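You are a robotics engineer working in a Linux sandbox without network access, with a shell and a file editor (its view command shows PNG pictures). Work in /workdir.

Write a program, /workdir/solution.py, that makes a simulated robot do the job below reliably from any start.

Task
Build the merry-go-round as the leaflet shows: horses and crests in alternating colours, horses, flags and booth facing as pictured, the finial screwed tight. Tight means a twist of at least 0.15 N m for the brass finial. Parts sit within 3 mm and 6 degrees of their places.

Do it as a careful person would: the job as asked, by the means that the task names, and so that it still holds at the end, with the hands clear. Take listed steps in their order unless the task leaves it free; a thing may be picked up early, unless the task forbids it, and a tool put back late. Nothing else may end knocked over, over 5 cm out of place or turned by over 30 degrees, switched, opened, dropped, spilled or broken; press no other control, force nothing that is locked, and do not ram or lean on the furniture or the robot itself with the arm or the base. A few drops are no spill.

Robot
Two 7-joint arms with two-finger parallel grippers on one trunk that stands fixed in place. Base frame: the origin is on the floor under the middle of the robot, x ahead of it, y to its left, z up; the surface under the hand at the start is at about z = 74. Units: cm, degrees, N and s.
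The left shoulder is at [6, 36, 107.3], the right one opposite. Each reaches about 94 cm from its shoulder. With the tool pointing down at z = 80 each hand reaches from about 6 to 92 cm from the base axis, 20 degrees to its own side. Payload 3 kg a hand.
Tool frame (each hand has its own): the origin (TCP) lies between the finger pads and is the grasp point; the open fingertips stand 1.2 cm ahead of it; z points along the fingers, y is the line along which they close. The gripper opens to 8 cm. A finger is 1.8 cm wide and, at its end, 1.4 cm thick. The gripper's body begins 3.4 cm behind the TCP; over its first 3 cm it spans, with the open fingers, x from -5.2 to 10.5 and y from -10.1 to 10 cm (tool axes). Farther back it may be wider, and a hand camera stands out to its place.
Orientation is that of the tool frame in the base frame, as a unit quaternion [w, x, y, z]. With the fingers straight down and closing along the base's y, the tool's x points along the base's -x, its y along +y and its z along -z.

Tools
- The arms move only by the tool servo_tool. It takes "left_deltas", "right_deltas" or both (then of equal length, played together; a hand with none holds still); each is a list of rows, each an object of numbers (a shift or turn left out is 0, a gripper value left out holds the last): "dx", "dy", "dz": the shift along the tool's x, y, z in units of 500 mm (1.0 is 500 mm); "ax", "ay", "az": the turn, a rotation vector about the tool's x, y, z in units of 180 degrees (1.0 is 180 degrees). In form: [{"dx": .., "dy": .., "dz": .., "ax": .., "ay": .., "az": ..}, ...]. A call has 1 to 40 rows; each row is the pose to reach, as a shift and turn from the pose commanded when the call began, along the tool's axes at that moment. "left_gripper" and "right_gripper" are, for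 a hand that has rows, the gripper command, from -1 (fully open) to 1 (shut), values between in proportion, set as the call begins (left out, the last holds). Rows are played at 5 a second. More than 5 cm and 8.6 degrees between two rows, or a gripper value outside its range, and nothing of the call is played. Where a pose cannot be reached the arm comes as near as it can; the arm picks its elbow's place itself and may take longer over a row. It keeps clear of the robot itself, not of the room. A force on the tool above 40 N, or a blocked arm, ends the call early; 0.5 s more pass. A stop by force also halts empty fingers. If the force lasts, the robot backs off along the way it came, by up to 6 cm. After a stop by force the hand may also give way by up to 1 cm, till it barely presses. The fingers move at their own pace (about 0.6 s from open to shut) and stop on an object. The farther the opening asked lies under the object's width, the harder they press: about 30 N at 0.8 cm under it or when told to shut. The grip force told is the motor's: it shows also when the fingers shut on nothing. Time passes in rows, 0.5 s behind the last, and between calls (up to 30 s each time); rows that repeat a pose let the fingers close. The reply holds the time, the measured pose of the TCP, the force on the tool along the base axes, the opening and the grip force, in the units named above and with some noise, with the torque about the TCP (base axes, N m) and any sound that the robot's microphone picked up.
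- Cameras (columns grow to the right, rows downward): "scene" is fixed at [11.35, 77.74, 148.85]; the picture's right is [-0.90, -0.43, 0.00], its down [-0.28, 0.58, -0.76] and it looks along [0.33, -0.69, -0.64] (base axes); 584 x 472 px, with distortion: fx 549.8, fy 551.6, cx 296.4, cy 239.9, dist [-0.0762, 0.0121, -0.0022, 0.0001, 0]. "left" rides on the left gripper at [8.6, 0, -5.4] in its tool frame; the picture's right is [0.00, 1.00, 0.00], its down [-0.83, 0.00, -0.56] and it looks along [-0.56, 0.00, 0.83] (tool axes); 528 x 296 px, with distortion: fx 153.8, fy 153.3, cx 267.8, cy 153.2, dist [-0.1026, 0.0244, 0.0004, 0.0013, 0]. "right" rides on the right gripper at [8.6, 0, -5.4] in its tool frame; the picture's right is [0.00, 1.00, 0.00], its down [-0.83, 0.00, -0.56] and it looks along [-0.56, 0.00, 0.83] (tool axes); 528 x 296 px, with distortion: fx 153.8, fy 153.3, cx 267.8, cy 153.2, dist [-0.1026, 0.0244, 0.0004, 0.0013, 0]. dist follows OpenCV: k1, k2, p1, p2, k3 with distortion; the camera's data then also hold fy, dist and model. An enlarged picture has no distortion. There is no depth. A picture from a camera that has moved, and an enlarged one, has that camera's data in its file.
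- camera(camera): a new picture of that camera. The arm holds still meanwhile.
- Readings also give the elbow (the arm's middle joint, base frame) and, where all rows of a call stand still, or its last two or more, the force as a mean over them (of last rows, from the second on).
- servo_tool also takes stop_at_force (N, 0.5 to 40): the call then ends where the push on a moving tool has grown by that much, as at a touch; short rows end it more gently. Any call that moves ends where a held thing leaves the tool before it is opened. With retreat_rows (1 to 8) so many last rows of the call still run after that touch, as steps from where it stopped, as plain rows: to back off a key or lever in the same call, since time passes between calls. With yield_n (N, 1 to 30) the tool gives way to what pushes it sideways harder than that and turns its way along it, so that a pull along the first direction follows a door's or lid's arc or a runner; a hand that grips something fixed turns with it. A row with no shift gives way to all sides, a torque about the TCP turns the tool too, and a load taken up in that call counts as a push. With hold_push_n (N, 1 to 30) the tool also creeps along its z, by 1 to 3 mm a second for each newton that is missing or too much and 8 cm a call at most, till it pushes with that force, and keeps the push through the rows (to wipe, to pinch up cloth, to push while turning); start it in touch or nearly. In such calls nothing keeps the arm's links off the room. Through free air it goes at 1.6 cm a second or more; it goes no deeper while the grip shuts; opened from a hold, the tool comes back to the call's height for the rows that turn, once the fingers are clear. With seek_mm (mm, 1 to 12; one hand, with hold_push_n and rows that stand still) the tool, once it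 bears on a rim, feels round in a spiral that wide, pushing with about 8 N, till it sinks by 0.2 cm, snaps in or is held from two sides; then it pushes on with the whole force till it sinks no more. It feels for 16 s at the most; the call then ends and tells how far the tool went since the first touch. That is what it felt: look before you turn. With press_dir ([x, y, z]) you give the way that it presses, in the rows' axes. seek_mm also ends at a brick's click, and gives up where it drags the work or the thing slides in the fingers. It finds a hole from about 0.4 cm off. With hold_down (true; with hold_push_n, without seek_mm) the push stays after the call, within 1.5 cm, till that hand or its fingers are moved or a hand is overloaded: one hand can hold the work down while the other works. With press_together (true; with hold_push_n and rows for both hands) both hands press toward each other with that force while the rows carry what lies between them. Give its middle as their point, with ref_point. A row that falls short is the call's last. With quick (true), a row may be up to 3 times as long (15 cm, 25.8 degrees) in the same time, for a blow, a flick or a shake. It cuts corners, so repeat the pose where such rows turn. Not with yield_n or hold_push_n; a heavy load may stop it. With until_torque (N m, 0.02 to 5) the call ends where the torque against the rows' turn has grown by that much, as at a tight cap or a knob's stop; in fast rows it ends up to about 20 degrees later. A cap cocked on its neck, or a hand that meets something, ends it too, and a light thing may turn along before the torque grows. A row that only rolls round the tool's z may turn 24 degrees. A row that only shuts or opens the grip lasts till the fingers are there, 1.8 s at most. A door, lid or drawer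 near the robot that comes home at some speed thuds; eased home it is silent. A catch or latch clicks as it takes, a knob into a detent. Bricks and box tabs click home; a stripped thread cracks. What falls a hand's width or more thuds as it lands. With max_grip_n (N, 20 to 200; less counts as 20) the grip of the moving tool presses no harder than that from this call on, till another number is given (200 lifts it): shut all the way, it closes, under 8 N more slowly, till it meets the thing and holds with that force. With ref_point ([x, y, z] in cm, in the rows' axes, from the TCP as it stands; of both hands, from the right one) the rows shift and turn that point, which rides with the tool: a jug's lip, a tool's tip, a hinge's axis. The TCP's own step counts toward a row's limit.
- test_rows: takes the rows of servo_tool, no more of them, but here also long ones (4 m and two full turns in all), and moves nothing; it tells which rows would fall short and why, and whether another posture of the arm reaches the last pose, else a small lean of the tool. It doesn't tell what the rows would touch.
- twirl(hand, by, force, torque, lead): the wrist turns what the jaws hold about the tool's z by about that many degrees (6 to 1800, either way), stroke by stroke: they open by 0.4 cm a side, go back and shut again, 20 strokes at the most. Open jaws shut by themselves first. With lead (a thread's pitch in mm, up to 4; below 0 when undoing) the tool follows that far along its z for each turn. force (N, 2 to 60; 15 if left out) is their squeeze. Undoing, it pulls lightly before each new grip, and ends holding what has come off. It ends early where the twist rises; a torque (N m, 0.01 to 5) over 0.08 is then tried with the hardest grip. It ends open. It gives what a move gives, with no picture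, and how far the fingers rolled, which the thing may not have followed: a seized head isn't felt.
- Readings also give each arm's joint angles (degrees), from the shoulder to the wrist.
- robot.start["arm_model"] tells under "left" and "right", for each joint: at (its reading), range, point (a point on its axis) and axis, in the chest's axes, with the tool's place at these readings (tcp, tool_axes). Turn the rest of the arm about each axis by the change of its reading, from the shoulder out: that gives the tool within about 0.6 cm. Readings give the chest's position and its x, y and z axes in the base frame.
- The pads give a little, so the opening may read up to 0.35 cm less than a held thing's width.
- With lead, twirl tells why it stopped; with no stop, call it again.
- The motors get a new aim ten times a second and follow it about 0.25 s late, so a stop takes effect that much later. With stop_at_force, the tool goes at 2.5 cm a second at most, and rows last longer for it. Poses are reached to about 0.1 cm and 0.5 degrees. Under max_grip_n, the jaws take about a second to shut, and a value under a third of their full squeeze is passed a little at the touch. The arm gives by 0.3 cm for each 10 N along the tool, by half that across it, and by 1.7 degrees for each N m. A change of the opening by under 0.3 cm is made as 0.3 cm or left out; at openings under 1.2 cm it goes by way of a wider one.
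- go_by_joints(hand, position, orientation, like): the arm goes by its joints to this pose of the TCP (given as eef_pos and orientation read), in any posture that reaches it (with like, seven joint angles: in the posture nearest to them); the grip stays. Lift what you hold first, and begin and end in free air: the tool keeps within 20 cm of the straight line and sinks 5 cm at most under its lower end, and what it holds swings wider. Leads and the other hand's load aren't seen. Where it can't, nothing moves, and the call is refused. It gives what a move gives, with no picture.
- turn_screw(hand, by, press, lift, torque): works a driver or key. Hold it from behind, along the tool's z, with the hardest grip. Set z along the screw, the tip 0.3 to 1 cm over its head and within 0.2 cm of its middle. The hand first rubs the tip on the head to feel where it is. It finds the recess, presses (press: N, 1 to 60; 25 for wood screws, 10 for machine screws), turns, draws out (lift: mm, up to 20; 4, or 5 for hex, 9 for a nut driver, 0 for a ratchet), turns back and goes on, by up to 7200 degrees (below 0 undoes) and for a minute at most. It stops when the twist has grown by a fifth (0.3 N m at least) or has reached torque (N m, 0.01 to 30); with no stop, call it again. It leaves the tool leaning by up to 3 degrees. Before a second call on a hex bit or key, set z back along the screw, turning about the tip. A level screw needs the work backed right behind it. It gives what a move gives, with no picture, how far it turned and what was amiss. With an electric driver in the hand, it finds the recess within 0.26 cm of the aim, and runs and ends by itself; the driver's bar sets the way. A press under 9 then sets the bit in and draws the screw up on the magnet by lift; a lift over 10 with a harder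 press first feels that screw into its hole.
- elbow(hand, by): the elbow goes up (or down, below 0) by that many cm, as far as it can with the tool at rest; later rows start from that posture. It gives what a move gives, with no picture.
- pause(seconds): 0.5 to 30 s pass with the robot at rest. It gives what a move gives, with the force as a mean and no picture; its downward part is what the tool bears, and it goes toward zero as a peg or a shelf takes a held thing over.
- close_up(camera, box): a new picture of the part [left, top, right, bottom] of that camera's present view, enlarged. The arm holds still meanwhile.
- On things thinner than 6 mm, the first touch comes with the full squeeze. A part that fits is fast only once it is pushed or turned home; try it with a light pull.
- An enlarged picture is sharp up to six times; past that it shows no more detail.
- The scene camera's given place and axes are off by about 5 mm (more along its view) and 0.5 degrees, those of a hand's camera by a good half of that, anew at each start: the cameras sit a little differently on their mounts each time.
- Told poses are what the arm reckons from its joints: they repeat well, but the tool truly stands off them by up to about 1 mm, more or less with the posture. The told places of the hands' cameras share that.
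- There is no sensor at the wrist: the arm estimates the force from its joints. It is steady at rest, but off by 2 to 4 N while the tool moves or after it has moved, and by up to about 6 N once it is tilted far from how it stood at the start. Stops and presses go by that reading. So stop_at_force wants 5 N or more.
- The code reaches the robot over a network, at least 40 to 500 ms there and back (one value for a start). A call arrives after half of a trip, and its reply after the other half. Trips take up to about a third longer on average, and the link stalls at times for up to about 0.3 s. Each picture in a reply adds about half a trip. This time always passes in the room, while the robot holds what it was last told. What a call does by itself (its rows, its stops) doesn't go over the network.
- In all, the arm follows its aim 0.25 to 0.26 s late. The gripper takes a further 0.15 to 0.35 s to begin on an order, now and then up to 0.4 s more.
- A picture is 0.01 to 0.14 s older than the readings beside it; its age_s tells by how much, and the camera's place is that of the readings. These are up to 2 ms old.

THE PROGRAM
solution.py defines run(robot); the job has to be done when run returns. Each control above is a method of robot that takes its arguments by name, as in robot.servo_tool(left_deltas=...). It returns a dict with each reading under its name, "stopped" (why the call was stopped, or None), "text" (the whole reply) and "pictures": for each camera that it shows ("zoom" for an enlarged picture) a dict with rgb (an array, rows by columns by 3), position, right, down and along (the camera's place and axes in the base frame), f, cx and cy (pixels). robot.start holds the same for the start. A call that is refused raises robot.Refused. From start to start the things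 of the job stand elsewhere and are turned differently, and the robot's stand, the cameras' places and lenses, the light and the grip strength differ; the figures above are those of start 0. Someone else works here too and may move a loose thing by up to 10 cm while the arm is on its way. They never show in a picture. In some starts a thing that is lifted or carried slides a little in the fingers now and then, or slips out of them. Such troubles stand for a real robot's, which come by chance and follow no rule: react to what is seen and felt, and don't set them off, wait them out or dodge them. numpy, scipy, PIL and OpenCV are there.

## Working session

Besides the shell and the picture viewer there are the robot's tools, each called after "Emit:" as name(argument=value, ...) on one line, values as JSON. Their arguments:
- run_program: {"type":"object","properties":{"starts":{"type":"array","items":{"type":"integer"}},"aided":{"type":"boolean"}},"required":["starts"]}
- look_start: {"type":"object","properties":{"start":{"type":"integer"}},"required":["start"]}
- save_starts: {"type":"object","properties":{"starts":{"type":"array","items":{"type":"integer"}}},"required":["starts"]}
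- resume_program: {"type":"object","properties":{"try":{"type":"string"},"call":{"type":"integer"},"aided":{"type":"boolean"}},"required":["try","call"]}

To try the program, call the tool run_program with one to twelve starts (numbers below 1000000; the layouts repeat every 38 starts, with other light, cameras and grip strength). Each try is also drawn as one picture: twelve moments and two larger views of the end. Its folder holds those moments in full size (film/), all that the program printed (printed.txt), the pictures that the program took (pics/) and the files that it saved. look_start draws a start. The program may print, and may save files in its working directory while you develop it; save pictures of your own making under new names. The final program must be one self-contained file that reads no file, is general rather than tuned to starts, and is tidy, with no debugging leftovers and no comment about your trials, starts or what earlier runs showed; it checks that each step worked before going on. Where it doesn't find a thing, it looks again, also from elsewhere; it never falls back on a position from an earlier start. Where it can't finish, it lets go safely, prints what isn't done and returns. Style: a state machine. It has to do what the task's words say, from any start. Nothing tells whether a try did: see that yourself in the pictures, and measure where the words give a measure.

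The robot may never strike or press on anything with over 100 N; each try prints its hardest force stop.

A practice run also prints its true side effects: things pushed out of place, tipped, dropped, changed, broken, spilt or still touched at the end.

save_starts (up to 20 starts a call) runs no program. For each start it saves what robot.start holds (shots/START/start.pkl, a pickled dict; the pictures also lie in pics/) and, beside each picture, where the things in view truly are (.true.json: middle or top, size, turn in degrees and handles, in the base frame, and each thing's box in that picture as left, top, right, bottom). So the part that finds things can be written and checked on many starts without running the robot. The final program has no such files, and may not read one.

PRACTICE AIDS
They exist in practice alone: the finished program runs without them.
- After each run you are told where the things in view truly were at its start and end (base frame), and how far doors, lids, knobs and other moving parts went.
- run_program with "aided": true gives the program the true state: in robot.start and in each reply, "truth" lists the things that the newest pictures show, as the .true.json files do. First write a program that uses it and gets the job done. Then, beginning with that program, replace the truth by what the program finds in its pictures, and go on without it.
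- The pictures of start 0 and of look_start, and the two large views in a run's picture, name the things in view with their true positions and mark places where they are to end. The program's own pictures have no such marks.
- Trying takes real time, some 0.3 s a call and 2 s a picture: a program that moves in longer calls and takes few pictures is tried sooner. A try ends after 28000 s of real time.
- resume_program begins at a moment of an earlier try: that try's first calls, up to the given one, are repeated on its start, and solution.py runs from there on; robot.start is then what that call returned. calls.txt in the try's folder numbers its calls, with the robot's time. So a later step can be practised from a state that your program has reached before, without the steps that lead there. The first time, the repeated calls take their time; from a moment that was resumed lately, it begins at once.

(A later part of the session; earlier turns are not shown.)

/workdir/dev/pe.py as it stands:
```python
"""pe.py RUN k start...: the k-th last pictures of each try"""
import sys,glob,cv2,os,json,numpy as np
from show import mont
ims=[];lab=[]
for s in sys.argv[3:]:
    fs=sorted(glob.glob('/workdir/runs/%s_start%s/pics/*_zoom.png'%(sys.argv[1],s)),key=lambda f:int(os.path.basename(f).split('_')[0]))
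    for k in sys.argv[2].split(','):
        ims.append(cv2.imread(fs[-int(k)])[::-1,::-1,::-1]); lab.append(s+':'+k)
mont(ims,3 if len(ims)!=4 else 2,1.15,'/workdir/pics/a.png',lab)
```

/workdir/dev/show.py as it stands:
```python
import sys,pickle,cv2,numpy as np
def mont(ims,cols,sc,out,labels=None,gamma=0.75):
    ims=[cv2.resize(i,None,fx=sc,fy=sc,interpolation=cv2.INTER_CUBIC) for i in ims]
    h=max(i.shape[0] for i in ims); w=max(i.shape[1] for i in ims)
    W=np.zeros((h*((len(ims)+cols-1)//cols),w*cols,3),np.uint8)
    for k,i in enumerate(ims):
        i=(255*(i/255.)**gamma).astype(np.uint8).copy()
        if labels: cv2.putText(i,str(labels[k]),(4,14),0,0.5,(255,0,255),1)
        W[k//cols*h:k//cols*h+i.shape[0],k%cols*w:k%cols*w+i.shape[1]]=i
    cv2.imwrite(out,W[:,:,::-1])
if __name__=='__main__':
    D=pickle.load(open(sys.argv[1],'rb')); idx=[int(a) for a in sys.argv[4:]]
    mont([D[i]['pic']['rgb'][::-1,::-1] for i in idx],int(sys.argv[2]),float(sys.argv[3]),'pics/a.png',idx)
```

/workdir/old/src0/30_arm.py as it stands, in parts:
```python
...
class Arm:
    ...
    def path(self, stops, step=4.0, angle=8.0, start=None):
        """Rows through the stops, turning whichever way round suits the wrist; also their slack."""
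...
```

View /workdir/runs/050_start249/film.png

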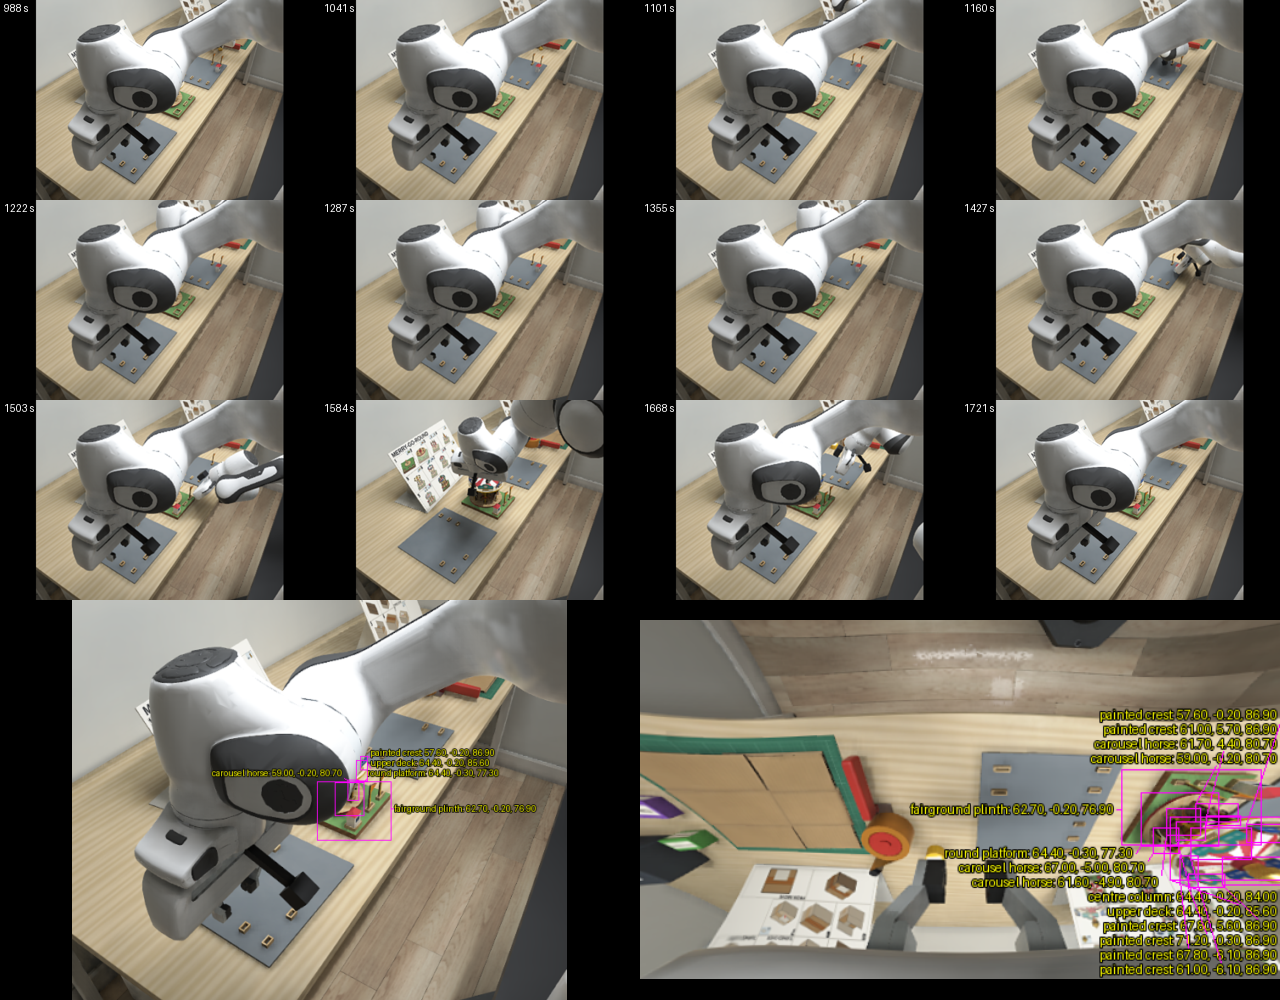

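Emit:
run_program(starts=[252,253,254,255,256,257,258,259,260,261,262,263])

```text
start 252: the program ran to its end; ended at 1227 s after 695 calls; force stops 0; side effects: none; picture: runs/051_start252/film.png
truly, at the start (base frame, cm): fairground plinth middle [63.4, -4.8, 76.9], turned 119.0 degrees; round platform middle [71.9, 37.5, 75.8], turned -78.0 degrees; carousel horse middle [57.9, 37.5, 78.6], turned -96.0 degrees; carousel horse middle [52.1, 31.1, 78.6], turned -96.0 degrees; carousel horse middle [72.9, 16.8, 78.6], turned -96.0 degrees; carousel horse middle [52.8, 38.0, 78.6], turned -96.0 degrees; carousel horse middle [68.3, 17.3, 78.6], turned -96.0 degrees; carousel horse middle [63.8, 17.8, 78.6], turned -96.0 degrees; centre column middle [57.1, -34.9, 80.3], turned 13.0 degrees; upper deck middle [73.8, -40.6, 75.5], turned 141.0 degrees; painted crest middle [52.5, -23.2, 76.3], turned -90.0 degrees; painted crest middle [57.1, -23.2, 76.3], turned -90.0 degrees; painted crest middle [66.3, -23.2, 76.3], turned -90.0 degrees; painted crest middle [61.7, -23.2, 76.3], turned -90.0 degrees; painted crest middle [70.9, -23.2, 76.3], turned -90.0 degrees; painted crest middle [75.5, -23.2, 76.3], turned -90.0 degrees
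truly, at the end (base frame, cm): fairground plinth middle [61.3, -2.8, 76.9], turned -90.0 degrees; round platform middle [63.0, -2.8, 77.3], turned -91.0 degrees; carousel horse middle [65.6, 1.9, 80.7], turned 149.0 degrees; carousel horse middle [68.4, -2.8, 80.7], turned 89.0 degrees; carousel horse middle [65.7, -7.5, 80.7], turned 29.0 degrees; carousel horse middle [60.3, 1.8, 80.7], turned -151.0 degrees; carousel horse middle [57.5, -2.8, 80.7], turned -91.0 degrees; carousel horse middle [60.3, -7.5, 80.7], turned -31.0 degrees; centre column middle [63.0, -2.8, 84.0], turned 30.0 degrees; upper deck middle [63.0, -2.8, 85.6], turned 150.0 degrees; painted crest middle [66.4, 3.1, 86.9], turned -30.0 degrees; painted crest middle [69.8, -2.8, 86.9], turned 90.0 degrees; painted crest middle [66.4, -8.6, 86.9], turned -150.0 degrees; painted crest middle [59.6, 3.1, 86.9], turned -150.0 degrees; painted crest middle [56.2, -2.8, 86.9], turned -90.0 degrees; painted crest middle [59.6, -8.7, 86.9], turned 150.0 degrees
The merry-go-round is built and its finial is tight.

start 253: the program ran to its end; ended at 1123 s after 614 calls; force stops 0; side effects: none; picture: runs/051_start253/film.png
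truly, at the start (base frame, cm): fairground plinth middle [61.8, 7.4, 76.9], turned 5.0 degrees; round platform middle [70.0, 48.9, 75.8], turned -115.0 degrees; carousel horse middle [53.3, 48.0, 78.6], turned -97.0 degrees; carousel horse middle [47.3, 41.6, 78.6], turned -97.0 degrees; carousel horse middle [68.0, 27.2, 78.6], turned -97.0 degrees; carousel horse middle [48.1, 48.6, 78.6], turned -97.0 degrees; carousel horse middle [63.4, 27.7, 78.6], turned -97.0 degrees; carousel horse middle [58.8, 28.2, 78.6], turned -97.0 degrees; centre column middle [54.3, -18.9, 80.3], turned -108.0 degrees; upper deck middle [69.7, -26.7, 75.5], turned 24.0 degrees; painted crest middle [47.0, -11.8, 76.3], turned -86.0 degrees; painted crest middle [51.6, -11.5, 76.3], turned -86.0 degrees; painted crest middle [60.7, -10.9, 76.3], turned -86.0 degrees; painted crest middle [56.1, -11.2, 76.3], turned -86.0 degrees; painted crest middle [65.3, -10.6, 76.3], turned -86.0 degrees; painted crest middle [69.9, -10.3, 76.3], turned -86.0 degrees
truly, at the end (base frame, cm): fairground plinth middle [57.8, 7.3, 76.9], turned -90.0 degrees; round platform middle [59.5, 7.4, 77.3], turned -91.0 degrees; carousel horse middle [62.3, 12.0, 80.7], turned 149.0 degrees; carousel horse middle [56.9, 2.7, 80.7], turned -31.0 degrees; carousel horse middle [62.2, 2.7, 80.7], turned 29.0 degrees; carousel horse middle [56.8, 12.1, 80.7], turned -151.0 degrees; carousel horse middle [54.2, 7.4, 80.7], turned -91.0 degrees; carousel horse middle [65.0, 7.4, 80.7], turned 89.0 degrees; centre column middle [59.5, 7.3, 84.0], turned -91.0 degrees; upper deck middle [59.6, 7.4, 85.6], turned 29.0 degrees; painted crest middle [63.1, 13.3, 87.0], turned -31.0 degrees; painted crest middle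 [66.3, 7.3, 86.9], turned -91.0 degrees; painted crest middle [62.9, 1.4, 86.9], turned -151.0 degrees; painted crest middle [56.3, 13.3, 86.9], turned -151.0 degrees; painted crest middle [52.8, 7.5, 86.9], turned -91.0 degrees; painted crest middle [56.1, 1.5, 86.9], turned -31.0 degrees
Not done: finial, booth, flag, flag

start 254: the program ran to its end; ended at 1264 s after 708 calls; force stops 0; side effects: none; picture: runs/051_start254/film.png
truly, at the start (base frame, cm): fairground plinth middle [53.2, 3.0, 76.9], turned 159.0 degrees; round platform middle [61.2, 44.0, 75.8], turned 131.0 degrees; carousel horse middle [45.3, 42.1, 78.6], turned -93.0 degrees; carousel horse middle [39.8, 35.4, 78.6], turned -93.0 degrees; carousel horse middle [61.4, 22.4, 78.6], turned -93.0 degrees; carousel horse middle [40.1, 42.4, 78.6], turned -93.0 degrees; carousel horse middle [56.8, 22.6, 78.6], turned -93.0 degrees; carousel horse middle [52.2, 22.8, 78.6], turned -93.0 degrees; centre column middle [46.3, -28.4, 80.3], turned 0.0 degrees; upper deck middle [67.0, -35.0, 75.5], turned -82.0 degrees; painted crest middle [42.1, -19.5, 76.3], turned -90.0 degrees; painted crest middle [46.7, -19.5, 76.3], turned -90.0 degrees; painted crest middle [55.9, -19.6, 76.3], turned -90.0 degrees; painted crest middle [51.3, -19.5, 76.3], turned -90.0 degrees; painted crest middle [60.5, -19.6, 76.3], turned -90.0 degrees; painted crest middle [65.1, -19.7, 76.3], turned -90.0 degrees
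truly, at the end (base frame, cm): fairground plinth middle [53.2, 2.8, 76.9], turned -90.0 degrees; round platform middle [54.9, 2.7, 77.3], turned 150.0 degrees; carousel horse middle [57.5, 7.4, 80.7], turned 150.0 degrees; carousel horse middle [52.3, -2.0, 80.7], turned -30.0 degrees; carousel horse middle [57.7, -1.9, 80.7], turned 30.0 degrees; carousel horse middle [52.1, 7.4, 80.7], turned -150.0 degrees; carousel horse middle [49.5, 2.7, 80.7], turned -90.0 degrees; carousel horse middle [60.3, 2.8, 80.7], turned 90.0 degrees; centre column middle [54.9, 2.8, 84.0], turned 30.0 degrees; upper deck middle [54.9, 2.7, 85.6], turned -90.0 degrees; painted crest middle [58.3, 8.6, 86.9], turned 150.0 degrees; painted crest middle [61.7, 2.8, 86.9], turned -90.0 degrees; painted crest middle [58.3, -3.1, 86.9], turned -150.0 degrees; painted crest middle [51.4, 8.6, 86.9], turned -150.0 degrees; painted crest middle [48.1, 2.7, 86.9], turned -90.0 degrees; painted crest middle [51.5, -3.2, 86.9], turned 150.0 degrees
The merry-go-round is built and its finial is tight.

start 255: the program ran to its end; ended at 1352 s after 694 calls; force stops 0; side effects: none; picture: runs/051_start255/film.png
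truly, at the start (base frame, cm): fairground plinth middle [62.7, 13.7, 76.9], turned -99.0 degrees; round platform middle [74.5, 56.0, 75.8], turned -51.0 degrees; carousel horse middle [56.8, 54.1, 78.6], turned -94.0 degrees; carousel horse middle [51.1, 47.5, 78.6], turned -94.0 degrees; carousel horse middle [72.4, 33.9, 78.6], turned -94.0 degrees; carousel horse middle [51.6, 54.4, 78.6], turned -94.0 degrees; carousel horse middle [67.8, 34.2, 78.6], turned -94.0 degrees; carousel horse middle [63.2, 34.6, 78.6], turned -94.0 degrees; centre column middle [53.3, -12.6, 80.3], turned -97.0 degrees; upper deck middle [72.4, -23.7, 75.5], turned 31.0 degrees; painted crest middle [52.3, -3.8, 76.3], turned -97.0 degrees; painted crest middle [56.9, -4.4, 76.3], turned -97.0 degrees; painted crest middle [66.0, -5.5, 76.3], turned -97.0 degrees; painted crest middle [61.5, -5.0, 76.3], turned -97.0 degrees; painted crest middle [70.6, -6.1, 76.3], turned -97.0 degrees; painted crest middle [75.2, -6.6, 76.3], turned -97.0 degrees
truly, at the end (base frame, cm): fairground plinth middle [56.7, 9.7, 76.9], turned -90.0 degrees; round platform middle [58.5, 9.7, 77.3], turned -31.0 degrees; carousel horse middle [61.2, 14.4, 80.7], turned 149.0 degrees; carousel horse middle [55.8, 5.1, 80.7], turned -31.0 degrees; carousel horse middle [61.1, 5.1, 80.7], turned 29.0 degrees; carousel horse middle [55.8, 14.5, 80.7], turned -151.0 degrees; carousel horse middle [53.1, 9.8, 80.7], turned -91.0 degrees; carousel horse middle [63.8, 9.7, 80.7], turned 89.0 degrees; centre column middle [58.4, 9.8, 84.0], turned -90.0 degrees; upper deck middle [58.4, 9.8, 85.6], turned 29.0 degrees; painted crest middle [61.9, 15.6, 86.9], turned 149.0 degrees; painted crest middle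 [65.2, 9.6, 86.9], turned -91.0 degrees; painted crest middle [61.7, 3.8, 86.9], turned -151.0 degrees; painted crest middle [55.1, 15.7, 86.9], turned -151.0 degrees; painted crest middle [51.6, 9.9, 86.9], turned -91.0 degrees; painted crest middle [54.9, 3.9, 86.9], turned 149.0 degrees
The merry-go-round is built and its finial is tight.

start 256: the program ran to its end; ended at 1501 s after 885 calls; force stops 0; side effects: none; picture: runs/051_start256/film.png
truly, at the start (base frame, cm): fairground plinth middle [50.8, 9.8, 76.9], turned 0.0 degrees; round platform middle [58.2, 53.0, 75.8], turned -166.0 degrees; carousel horse middle [43.2, 51.0, 78.6], turned -91.0 degrees; carousel horse middle [37.8, 44.1, 78.6], turned -91.0 degrees; carousel horse middle [59.7, 31.6, 78.6], turned -91.0 degrees; carousel horse middle [38.0, 51.1, 78.6], turned -91.0 degrees; carousel horse middle [55.1, 31.7, 78.6], turned -91.0 degrees; carousel horse middle [50.5, 31.8, 78.6], turned -91.0 degrees; centre column middle [39.5, -16.8, 80.3], turned -90.0 degrees; upper deck middle [63.1, -26.0, 75.5], turned -171.0 degrees; painted crest middle [37.5, -8.2, 76.3], turned -90.0 degrees; painted crest middle [42.1, -8.2, 76.3], turned -90.0 degrees; painted crest middle [51.3, -8.2, 76.3], turned -90.0 degrees; painted crest middle [46.7, -8.2, 76.3], turned -90.0 degrees; painted crest middle [55.9, -8.2, 76.3], turned -90.0 degrees; painted crest middle [60.5, -8.2, 76.3], turned -90.0 degrees
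truly, at the end (base frame, cm): fairground plinth middle [50.9, 9.7, 76.9], turned -90.0 degrees; round platform middle [52.6, 9.7, 77.3], turned -150.0 degrees; carousel horse middle [55.3, 14.4, 80.7], turned 150.0 degrees; carousel horse middle [58.0, 9.8, 80.7], turned 89.0 degrees; carousel horse middle [55.4, 5.1, 80.7], turned 30.0 degrees; carousel horse middle [49.9, 14.4, 80.7], turned -150.0 degrees; carousel horse middle [47.2, 9.7, 80.7], turned -91.0 degrees; carousel horse middle [50.0, 5.0, 80.7], turned -31.0 degrees; centre column middle [52.6, 9.8, 84.0], turned -90.0 degrees; upper deck middle [52.6, 9.8, 85.6], turned -151.0 degrees; painted crest middle [56.1, 15.6, 86.9], turned -31.0 degrees; painted crest middle [59.4, 9.7, 86.9], turned -91.0 degrees; painted crest middle [55.9, 3.8, 86.9], turned -151.0 degrees; painted crest middle [49.3, 15.7, 86.9], turned -151.0 degrees; painted crest middle [45.8, 9.8, 86.9], turned -91.0 degrees; painted crest middle [49.1, 3.9, 86.9], turned -31.0 degrees
The merry-go-round is built and its finial is tight.

start 257: the program ran to its end; ended at 1564 s after 774 calls; force stops 0; side effects: none; picture: runs/051_start257/film.png
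truly, at the start (base frame, cm): fairground plinth middle [60.4, 3.2, 76.9], turned 111.0 degrees; round platform middle [63.1, 42.7, 75.8], turned -86.0 degrees; carousel horse middle [51.2, 46.6, 78.6], turned -86.0 degrees; carousel horse middle [46.5, 39.3, 78.6], turned -86.0 degrees; carousel horse middle [69.4, 28.7, 78.6], turned -86.0 degrees; carousel horse middle [46.0, 46.3, 78.6], turned -86.0 degrees; carousel horse middle [64.8, 28.4, 78.6], turned -86.0 degrees; carousel horse middle [60.2, 28.1, 78.6], turned -86.0 degrees; centre column middle [49.4, -23.6, 80.3], turned -88.0 degrees; upper deck middle [73.6, -33.2, 75.5], turned 95.0 degrees; painted crest middle [47.1, -15.1, 76.3], turned -88.0 degrees; painted crest middle [51.7, -14.9, 76.3], turned -88.0 degrees; painted crest middle [60.9, -14.5, 76.3], turned -88.0 degrees; painted crest middle [56.3, -14.7, 76.3], turned -88.0 degrees; painted crest middle [65.4, -14.3, 76.3], turned -88.0 degrees; painted crest middle [70.0, -14.1, 76.3], turned -88.0 degrees
truly, at the end (base frame, cm): fairground plinth middle [60.5, 3.2, 76.9], turned -90.0 degrees; round platform middle [62.2, 3.2, 77.3], turned -89.0 degrees; carousel horse middle [64.7, 7.9, 80.7], turned 150.0 degrees; carousel horse middle [59.7, -1.6, 80.7], turned -29.0 degrees; carousel horse middle [65.0, -1.4, 80.7], turned 31.0 degrees; carousel horse middle [59.3, 7.7, 80.7], turned -149.0 degrees; carousel horse middle [56.8, 2.9, 80.7], turned -89.0 degrees; carousel horse middle [67.6, 3.4, 80.7], turned 91.0 degrees; centre column middle [62.2, 3.2, 84.0], turned -91.0 degrees; upper deck middle [62.2, 3.2, 85.6], turned 89.0 degrees; painted crest middle [65.7, 9.0, 86.9], turned 149.0 degrees; painted crest middle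 [69.0, 3.1, 86.9], turned -91.0 degrees; painted crest middle [65.5, -2.8, 86.9], turned -151.0 degrees; painted crest middle [58.9, 9.1, 86.9], turned -151.0 degrees; painted crest middle [55.4, 3.3, 86.9], turned -91.0 degrees; painted crest middle [58.7, -2.6, 86.9], turned 149.0 degrees
The merry-go-round is built and its finial is tight.

start 258: the program ran to its end; ended at 1287 s after 693 calls; force stops 0; side effects: none; picture: runs/051_start258/film.png
truly, at the start (base frame, cm): fairground plinth middle [66.1, 8.9, 76.9], turned 83.0 degrees; round platform middle [83.0, 47.8, 75.8], turned 79.0 degrees; carousel horse middle [62.5, 49.5, 78.6], turned -91.0 degrees; carousel horse middle [57.2, 42.6, 78.6], turned -91.0 degrees; carousel horse middle [79.1, 30.2, 78.6], turned -91.0 degrees; carousel horse middle [57.3, 49.6, 78.6], turned -91.0 degrees; carousel horse middle [74.5, 30.3, 78.6], turned -91.0 degrees; carousel horse middle [69.9, 30.4, 78.6], turned -91.0 degrees; centre column middle [57.5, -19.6, 80.3], turned -91.0 degrees; upper deck middle [71.6, -27.9, 75.5], turned -1.0 degrees; painted crest middle [55.6, -10.9, 76.3], turned -91.0 degrees; painted crest middle [60.2, -11.0, 76.3], turned -91.0 degrees; painted crest middle [69.4, -11.1, 76.3], turned -91.0 degrees; painted crest middle [64.8, -11.1, 76.3], turned -91.0 degrees; painted crest middle [74.0, -11.2, 76.3], turned -91.0 degrees; painted crest middle [78.6, -11.2, 76.3], turned -91.0 degrees
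truly, at the end (base frame, cm): fairground plinth middle [62.2, 2.9, 76.9], turned -91.0 degrees; round platform middle [63.9, 2.9, 77.3], turned 90.0 degrees; carousel horse middle [66.5, 7.6, 80.7], turned 149.0 degrees; carousel horse middle [61.2, -1.8, 80.7], turned -30.0 degrees; carousel horse middle [66.6, -1.7, 80.7], turned 30.0 degrees; carousel horse middle [61.2, 7.6, 80.7], turned -150.0 degrees; carousel horse middle [58.5, 2.9, 80.7], turned -90.0 degrees; carousel horse middle [69.3, 3.0, 80.7], turned 90.0 degrees; centre column middle [63.9, 2.9, 84.0], turned -91.0 degrees; upper deck middle [63.9, 2.9, 85.6], turned 30.0 degrees; painted crest middle [67.3, 8.8, 86.9], turned 150.0 degrees; painted crest middle [70.7, 3.0, 86.9], turned -90.0 degrees; painted crest middle [67.3, -3.0, 86.9], turned -150.0 degrees; painted crest middle [60.5, 8.8, 86.9], turned -150.0 degrees; painted crest middle [57.1, 2.9, 86.9], turned -90.0 degrees; painted crest middle [60.5, -2.9, 86.9], turned 150.0 degrees
The merry-go-round is built and its finial is tight.

start 259: the program ran to its end; ended at 1507 s after 720 calls; force stops 0; side effects: none; picture: runs/051_start259/film.png
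truly, at the start (base frame, cm): fairground plinth middle [61.0, 0.8, 76.9], turned -97.0 degrees; round platform middle [60.6, 42.0, 75.8], turned 27.0 degrees; carousel horse middle [49.9, 38.0, 78.6], turned -80.0 degrees; carousel horse middle [46.0, 30.3, 78.6], turned -80.0 degrees; carousel horse middle [69.9, 22.2, 78.6], turned -80.0 degrees; carousel horse middle [44.8, 37.2, 78.6], turned -80.0 degrees; carousel horse middle [65.4, 21.5, 78.6], turned -80.0 degrees; carousel horse middle [60.9, 20.7, 78.6], turned -80.0 degrees; centre column middle [49.7, -24.7, 80.3], turned -89.0 degrees; upper deck middle [69.1, -33.2, 75.5], turned 175.0 degrees; painted crest middle [47.5, -16.1, 76.3], turned -89.0 degrees; painted crest middle [52.1, -16.0, 76.3], turned -89.0 degrees; painted crest middle [61.3, -15.9, 76.3], turned -89.0 degrees; painted crest middle [56.7, -15.9, 76.3], turned -89.0 degrees; painted crest middle [65.9, -15.8, 76.3], turned -89.0 degrees; painted crest middle [70.5, -15.7, 76.3], turned -89.0 degrees
truly, at the end (base frame, cm): fairground plinth middle [60.9, 0.4, 76.9], turned -96.0 degrees; round platform middle [62.6, 0.3, 77.3], turned 24.0 degrees; carousel horse middle [57.3, 0.8, 80.7], turned -96.0 degrees; carousel horse middle [59.5, -4.1, 80.7], turned -36.0 degrees; carousel horse middle [65.7, 4.7, 80.7], turned 144.0 degrees; carousel horse middle [60.4, 5.2, 80.7], turned -156.0 degrees; carousel horse middle [64.9, -4.6, 80.7], turned 24.0 degrees; carousel horse middle [68.0, -0.2, 80.7], turned 84.0 degrees; centre column middle [62.6, 0.3, 84.0], turned -96.0 degrees; upper deck middle [62.6, 0.3, 85.6], turned -157.0 degrees; painted crest middle [66.6, 5.8, 86.9], turned 144.0 degrees; painted crest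 middle [69.3, -0.5, 86.9], turned -96.0 degrees; painted crest middle [65.3, -5.9, 86.9], turned -157.0 degrees; painted crest middle [59.8, 6.5, 86.9], turned -157.0 degrees; painted crest middle [55.8, 1.1, 86.9], turned -97.0 degrees; painted crest middle [58.5, -5.2, 86.9], turned 143.0 degrees
The merry-go-round is built and its finial is tight.

start 260: the program ran to its end; ended at 1403 s after 789 calls; force stops 0; side effects: none; picture: runs/051_start260/film.png
truly, at the start (base frame, cm): fairground plinth middle [52.9, -10.6, 76.9], turned -11.0 degrees; round platform middle [63.7, 35.4, 75.8], turned 150.0 degrees; carousel horse middle [48.3, 32.3, 78.6], turned -90.0 degrees; carousel horse middle [43.1, 25.3, 78.6], turned -90.0 degrees; carousel horse middle [65.2, 13.2, 78.6], turned -90.0 degrees; carousel horse middle [43.1, 32.3, 78.6], turned -90.0 degrees; carousel horse middle [60.6, 13.2, 78.6], turned -90.0 degrees; carousel horse middle [56.0, 13.2, 78.6], turned -90.0 degrees; centre column middle [43.6, -38.1, 80.3], turned -95.0 degrees; upper deck middle [61.1, -45.9, 75.5], turned -2.0 degrees; painted crest middle [42.3, -29.4, 76.3], turned -95.0 degrees; painted crest middle [46.9, -29.8, 76.3], turned -95.0 degrees; painted crest middle [56.1, -30.6, 76.3], turned -95.0 degrees; painted crest middle [51.5, -30.2, 76.3], turned -95.0 degrees; painted crest middle [60.7, -31.0, 76.3], turned -95.0 degrees; painted crest middle [65.2, -31.4, 76.3], turned -95.0 degrees
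truly, at the end (base frame, cm): fairground plinth middle [53.0, -10.6, 76.9], turned -91.0 degrees; round platform middle [54.8, -10.6, 77.3], turned 149.0 degrees; carousel horse middle [57.4, -5.9, 80.7], turned 149.0 degrees; carousel horse middle [52.1, -15.3, 80.7], turned -31.0 degrees; carousel horse middle [57.5, -15.3, 80.7], turned 29.0 degrees; carousel horse middle [52.1, -5.9, 80.7], turned -150.0 degrees; carousel horse middle [49.4, -10.7, 80.7], turned -91.0 degrees; carousel horse middle [60.2, -10.6, 80.7], turned 89.0 degrees; centre column middle [54.7, -10.6, 84.0], turned -91.0 degrees; upper deck middle [54.7, -10.6, 85.6], turned -32.0 degrees; painted crest middle [58.4, -4.9, 86.9], turned 148.0 degrees; painted crest middle [61.5, -10.9, 86.9], turned -92.0 degrees; painted crest middle [57.9, -16.6, 86.9], turned -152.0 degrees; painted crest middle [51.5, -4.6, 86.9], turned -153.0 degrees; painted crest middle [47.9, -10.4, 86.9], turned -92.0 degrees; painted crest middle [51.1, -16.4, 86.9], turned 148.0 degrees
The merry-go-round is built and its finial is tight.

start 261: the program ran to its end; ended at 1256 s after 673 calls; force stops 0; side effects: none; picture: runs/051_start261/film.png
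truly, at the start (base frame, cm): fairground plinth middle [50.8, 5.1, 76.9], turned -84.0 degrees; round platform middle [62.1, 47.1, 75.8], turned -13.0 degrees; carousel horse middle [48.2, 47.4, 78.6], turned -90.0 degrees; carousel horse middle [43.0, 40.4, 78.6], turned -90.0 degrees; carousel horse middle [65.2, 28.4, 78.6], turned -90.0 degrees; carousel horse middle [43.0, 47.4, 78.6], turned -90.0 degrees; carousel horse middle [60.6, 28.4, 78.6], turned -90.0 degrees; carousel horse middle [56.0, 28.4, 78.6], turned -90.0 degrees; centre column middle [42.8, -26.1, 80.3], turned -81.0 degrees; upper deck middle [65.6, -30.1, 75.5], turned -117.0 degrees; painted crest middle [39.5, -17.9, 76.3], turned -81.0 degrees; painted crest middle [44.0, -17.2, 76.3], turned -81.0 degrees; painted crest middle [53.1, -15.7, 76.3], turned -81.0 degrees; painted crest middle [48.6, -16.4, 76.3], turned -81.0 degrees; painted crest middle [57.7, -15.0, 76.3], turned -81.0 degrees; painted crest middle [62.2, -14.3, 76.3], turned -81.0 degrees
truly, at the end (base frame, cm): fairground plinth middle [50.9, 5.1, 76.9], turned -84.0 degrees; round platform middle [52.6, 5.3, 77.3], turned -23.0 degrees; carousel horse middle [54.7, 10.3, 80.7], turned 157.0 degrees; carousel horse middle [50.6, 0.3, 80.7], turned -23.0 degrees; carousel horse middle [56.0, 1.0, 80.7], turned 36.0 degrees; carousel horse middle [49.3, 9.6, 80.7], turned -143.0 degrees; carousel horse middle [47.3, 4.6, 80.7], turned -83.0 degrees; carousel horse middle [58.0, 6.0, 80.7], turned 97.0 degrees; centre column middle [52.6, 5.3, 84.0], turned -83.0 degrees; upper deck middle [52.6, 5.3, 85.6], turned -83.0 degrees; painted crest middle [55.2, 11.6, 86.9], turned 157.0 degrees; painted crest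 middle [59.4, 6.1, 86.9], turned -83.0 degrees; painted crest middle [56.7, -0.1, 86.9], turned -143.0 degrees; painted crest middle [48.5, 10.7, 86.9], turned -143.0 degrees; painted crest middle [45.9, 4.4, 86.9], turned -83.0 degrees; painted crest middle [50.0, -1.0, 86.9], turned 157.0 degrees
The merry-go-round is built and its finial is tight.

start 262: the program ran to its end; ended at 1458 s after 711 calls; force stops 0; side effects: none; picture: runs/051_start262/film.png
truly, at the start (base frame, cm): fairground plinth middle [51.3, -0.6, 76.9], turned -2.0 degrees; round platform middle [68.8, 39.1, 75.8], turned 22.0 degrees; carousel horse middle [48.8, 41.4, 78.6], turned -93.0 degrees; carousel horse middle [43.3, 34.7, 78.6], turned -93.0 degrees; carousel horse middle [64.9, 21.7, 78.6], turned -93.0 degrees; carousel horse middle [43.6, 41.7, 78.6], turned -93.0 degrees; carousel horse middle [60.3, 21.9, 78.6], turned -93.0 degrees; carousel horse middle [55.7, 22.1, 78.6], turned -93.0 degrees; centre column middle [41.2, -32.6, 80.3], turned -179.0 degrees; upper deck middle [66.5, -36.4, 75.5], turned -103.0 degrees; painted crest middle [39.9, -23.4, 76.3], turned -82.0 degrees; painted crest middle [44.4, -22.7, 76.3], turned -82.0 degrees; painted crest middle [53.5, -21.5, 76.3], turned -82.0 degrees; painted crest middle [49.0, -22.1, 76.3], turned -82.0 degrees; painted crest middle [58.1, -20.9, 76.3], turned -82.0 degrees; painted crest middle [62.7, -20.3, 76.3], turned -82.0 degrees
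truly, at the end (base frame, cm): fairground plinth middle [51.3, -0.6, 76.9], turned -90.0 degrees; round platform middle [53.0, -0.6, 77.3], turned 30.0 degrees; carousel horse middle [55.7, 4.0, 80.7], turned 150.0 degrees; carousel horse middle [50.4, -5.4, 80.7], turned -30.0 degrees; carousel horse middle [55.8, -5.3, 80.7], turned 30.0 degrees; carousel horse middle [50.3, 4.0, 80.7], turned -149.0 degrees; carousel horse middle [47.6, -0.7, 80.7], turned -90.0 degrees; carousel horse middle [58.4, -0.6, 80.7], turned 90.0 degrees; centre column middle [53.0, -0.6, 84.0], turned -150.0 degrees; upper deck middle [53.0, -0.6, 85.6], turned -90.0 degrees; painted crest middle [56.4, 5.3, 86.9], turned 150.0 degrees; painted crest middle [59.8, -0.7, 86.9], turned -90.0 degrees; painted crest middle [56.4, -6.5, 86.9], turned -150.0 degrees; painted crest middle [49.6, 5.3, 86.9], turned -150.0 degrees; painted crest middle [46.2, -0.6, 86.9], turned -90.0 degrees; painted crest middle [49.6, -6.5, 86.9], turned 150.0 degrees
The merry-go-round is built and its finial is tight.

start 263: the program ran to its end; ended at 1669 s after 843 calls; force stops 0; side effects: none; picture: runs/051_start263/film.png
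truly, at the start (base frame, cm): fairground plinth middle [47.3, -6.6, 76.9], turned -108.0 degrees; round platform middle [57.6, 35.1, 75.8], turned -157.0 degrees; carousel horse middle [39.3, 34.5, 78.6], turned -90.0 degrees; carousel horse middle [34.1, 27.5, 78.6], turned -90.0 degrees; carousel horse middle [56.4, 15.5, 78.6], turned -90.0 degrees; carousel horse middle [34.1, 34.5, 78.6], turned -90.0 degrees; carousel horse middle [51.8, 15.5, 78.6], turned -90.0 degrees; carousel horse middle [47.2, 15.5, 78.6], turned -90.0 degrees; centre column middle [46.0, -39.8, 80.3], turned -94.0 degrees; upper deck middle [62.1, -43.3, 75.5], turned -30.0 degrees; painted crest middle [34.5, -27.0, 76.3], turned -84.0 degrees; painted crest middle [39.1, -26.5, 76.3], turned -84.0 degrees; painted crest middle [48.2, -25.6, 76.3], turned -84.0 degrees; painted crest middle [43.6, -26.0, 76.3], turned -84.0 degrees; painted crest middle [52.8, -25.1, 76.3], turned -84.0 degrees; painted crest middle [57.4, -24.6, 76.3], turned -84.0 degrees
truly, at the end (base frame, cm): fairground plinth middle [47.4, -6.8, 76.9], turned -91.0 degrees; round platform middle [49.1, -6.8, 77.3], turned -150.0 degrees; carousel horse middle [51.7, -2.0, 80.7], turned 151.0 degrees; carousel horse middle [54.5, -6.7, 80.7], turned 90.0 degrees; carousel horse middle [51.9, -11.4, 80.7], turned 30.0 degrees; carousel horse middle [46.2, -2.2, 80.7], turned -150.0 degrees; carousel horse middle [43.7, -6.9, 80.7], turned -90.0 degrees; carousel horse middle [46.5, -11.5, 80.7], turned -30.0 degrees; centre column middle [49.1, -6.8, 84.0], turned -90.0 degrees; upper deck middle [49.1, -6.8, 85.6], turned -30.0 degrees; painted crest middle [42.3, -6.7, 86.9], turned 90.0 degrees;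 painted crest middle [55.9, -6.8, 86.9], turned -90.0 degrees; painted crest middle [52.5, -0.9, 86.9], turned 150.0 degrees; painted crest middle [45.7, -0.9, 86.9], turned 30.0 degrees; painted crest middle [52.5, -12.7, 86.9], turned -151.0 degrees; painted crest middle [45.7, -12.6, 86.9], turned -30.0 degrees
The merry-go-round is built and its finial is tight.
```

```bash
cd /workdir && python - <<'E'
import glob,os,cv2,numpy as np
d='runs/051_start253/'
calls=[l.split() for l in open(d+'calls.txt')]
pics=sorted((p for p in glob.glob(d+'pics/*.png') if not os.path.basename(p).startswith('000_')),key=lambda p:int(os.path.basename(p).split('_')[0]))
pc=[c for c in calls if c[3] in('camera','close_up')]
cams=[int(c[0]) for c in pc if c[3]=='camera']; print(cams[8:])
s='';t0=0
for n,t,_,name in calls:
    if int(n)>420: s+={'servo_tool':'%d.'%round(float(t)-t0),'test_rows':'t','go_by_joints':'G','camera':'C','close_up':'[%s]'%n}[name]
    t0=float(t)
print(s)
sel=[i for i,c in enumerate(pc) if int(c[0])>425 and c[3]=='close_up'][:24]
ims=[]
for j in sel:
    im=cv2.resize(cv2.imread(pics[j])[::-1,::-1],(380,213)).copy(); cv2.putText(im,'#%s'%pc[j][0],(4,16),0,0.55,(255,0,255),2); ims.append(im)
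while len(ims)%4: ims.append(ims[0]*0)
cv2.imwrite('pics/f253.png',np.vstack([np.hstack(ims[i:i+4]) for i in range(0,len(ims),4)]))
E
cd dev && python pe.py 051 2 252 254 255 256 257 258 259 260 261 262 263
```

```text
[503, 507, 511, 516, 530, 534, 538, 543, 553, 557, 561, 565, 575, 579, 584, 588, 598, 602, 606, 611]
[421]t4.[424]t3.[427]t3.[430]2.[432]2.7.2.3.[437]Gt4.t4.[443]t4.[446]t4.4.[450]2.2.2.[454]t4.[457]3.[459]2.2.2.5.2.3.[466]t1.[469]t4.[472]t4.4.[476]2.2.2.[480]t4.[483]2.[485]1.3.2.3.[490]t4.Gt4.[496]3.[498]2.t4.[502]Ct5.[506]Ct3.[510]Ct6.4.[515]Ct6.4.Gt4.[523]3.[525]2.t5.[529]Ct3.[533]Ct4.[537]Ct5.2.[542]Ct5.[546]3.[548]2.t5.[552]Ct5.[556]Ct3.[560]Ct4.[564]Ct5.[568]3.[570]2.t5.[574]Ct3.[578]Ct6.4.[583]Ct6.[587]Ct5.[591]3.[593]2.t4.[597]Ct5.[601]Ct3.[605]Ct6.4.[610]Ct6.4.
```

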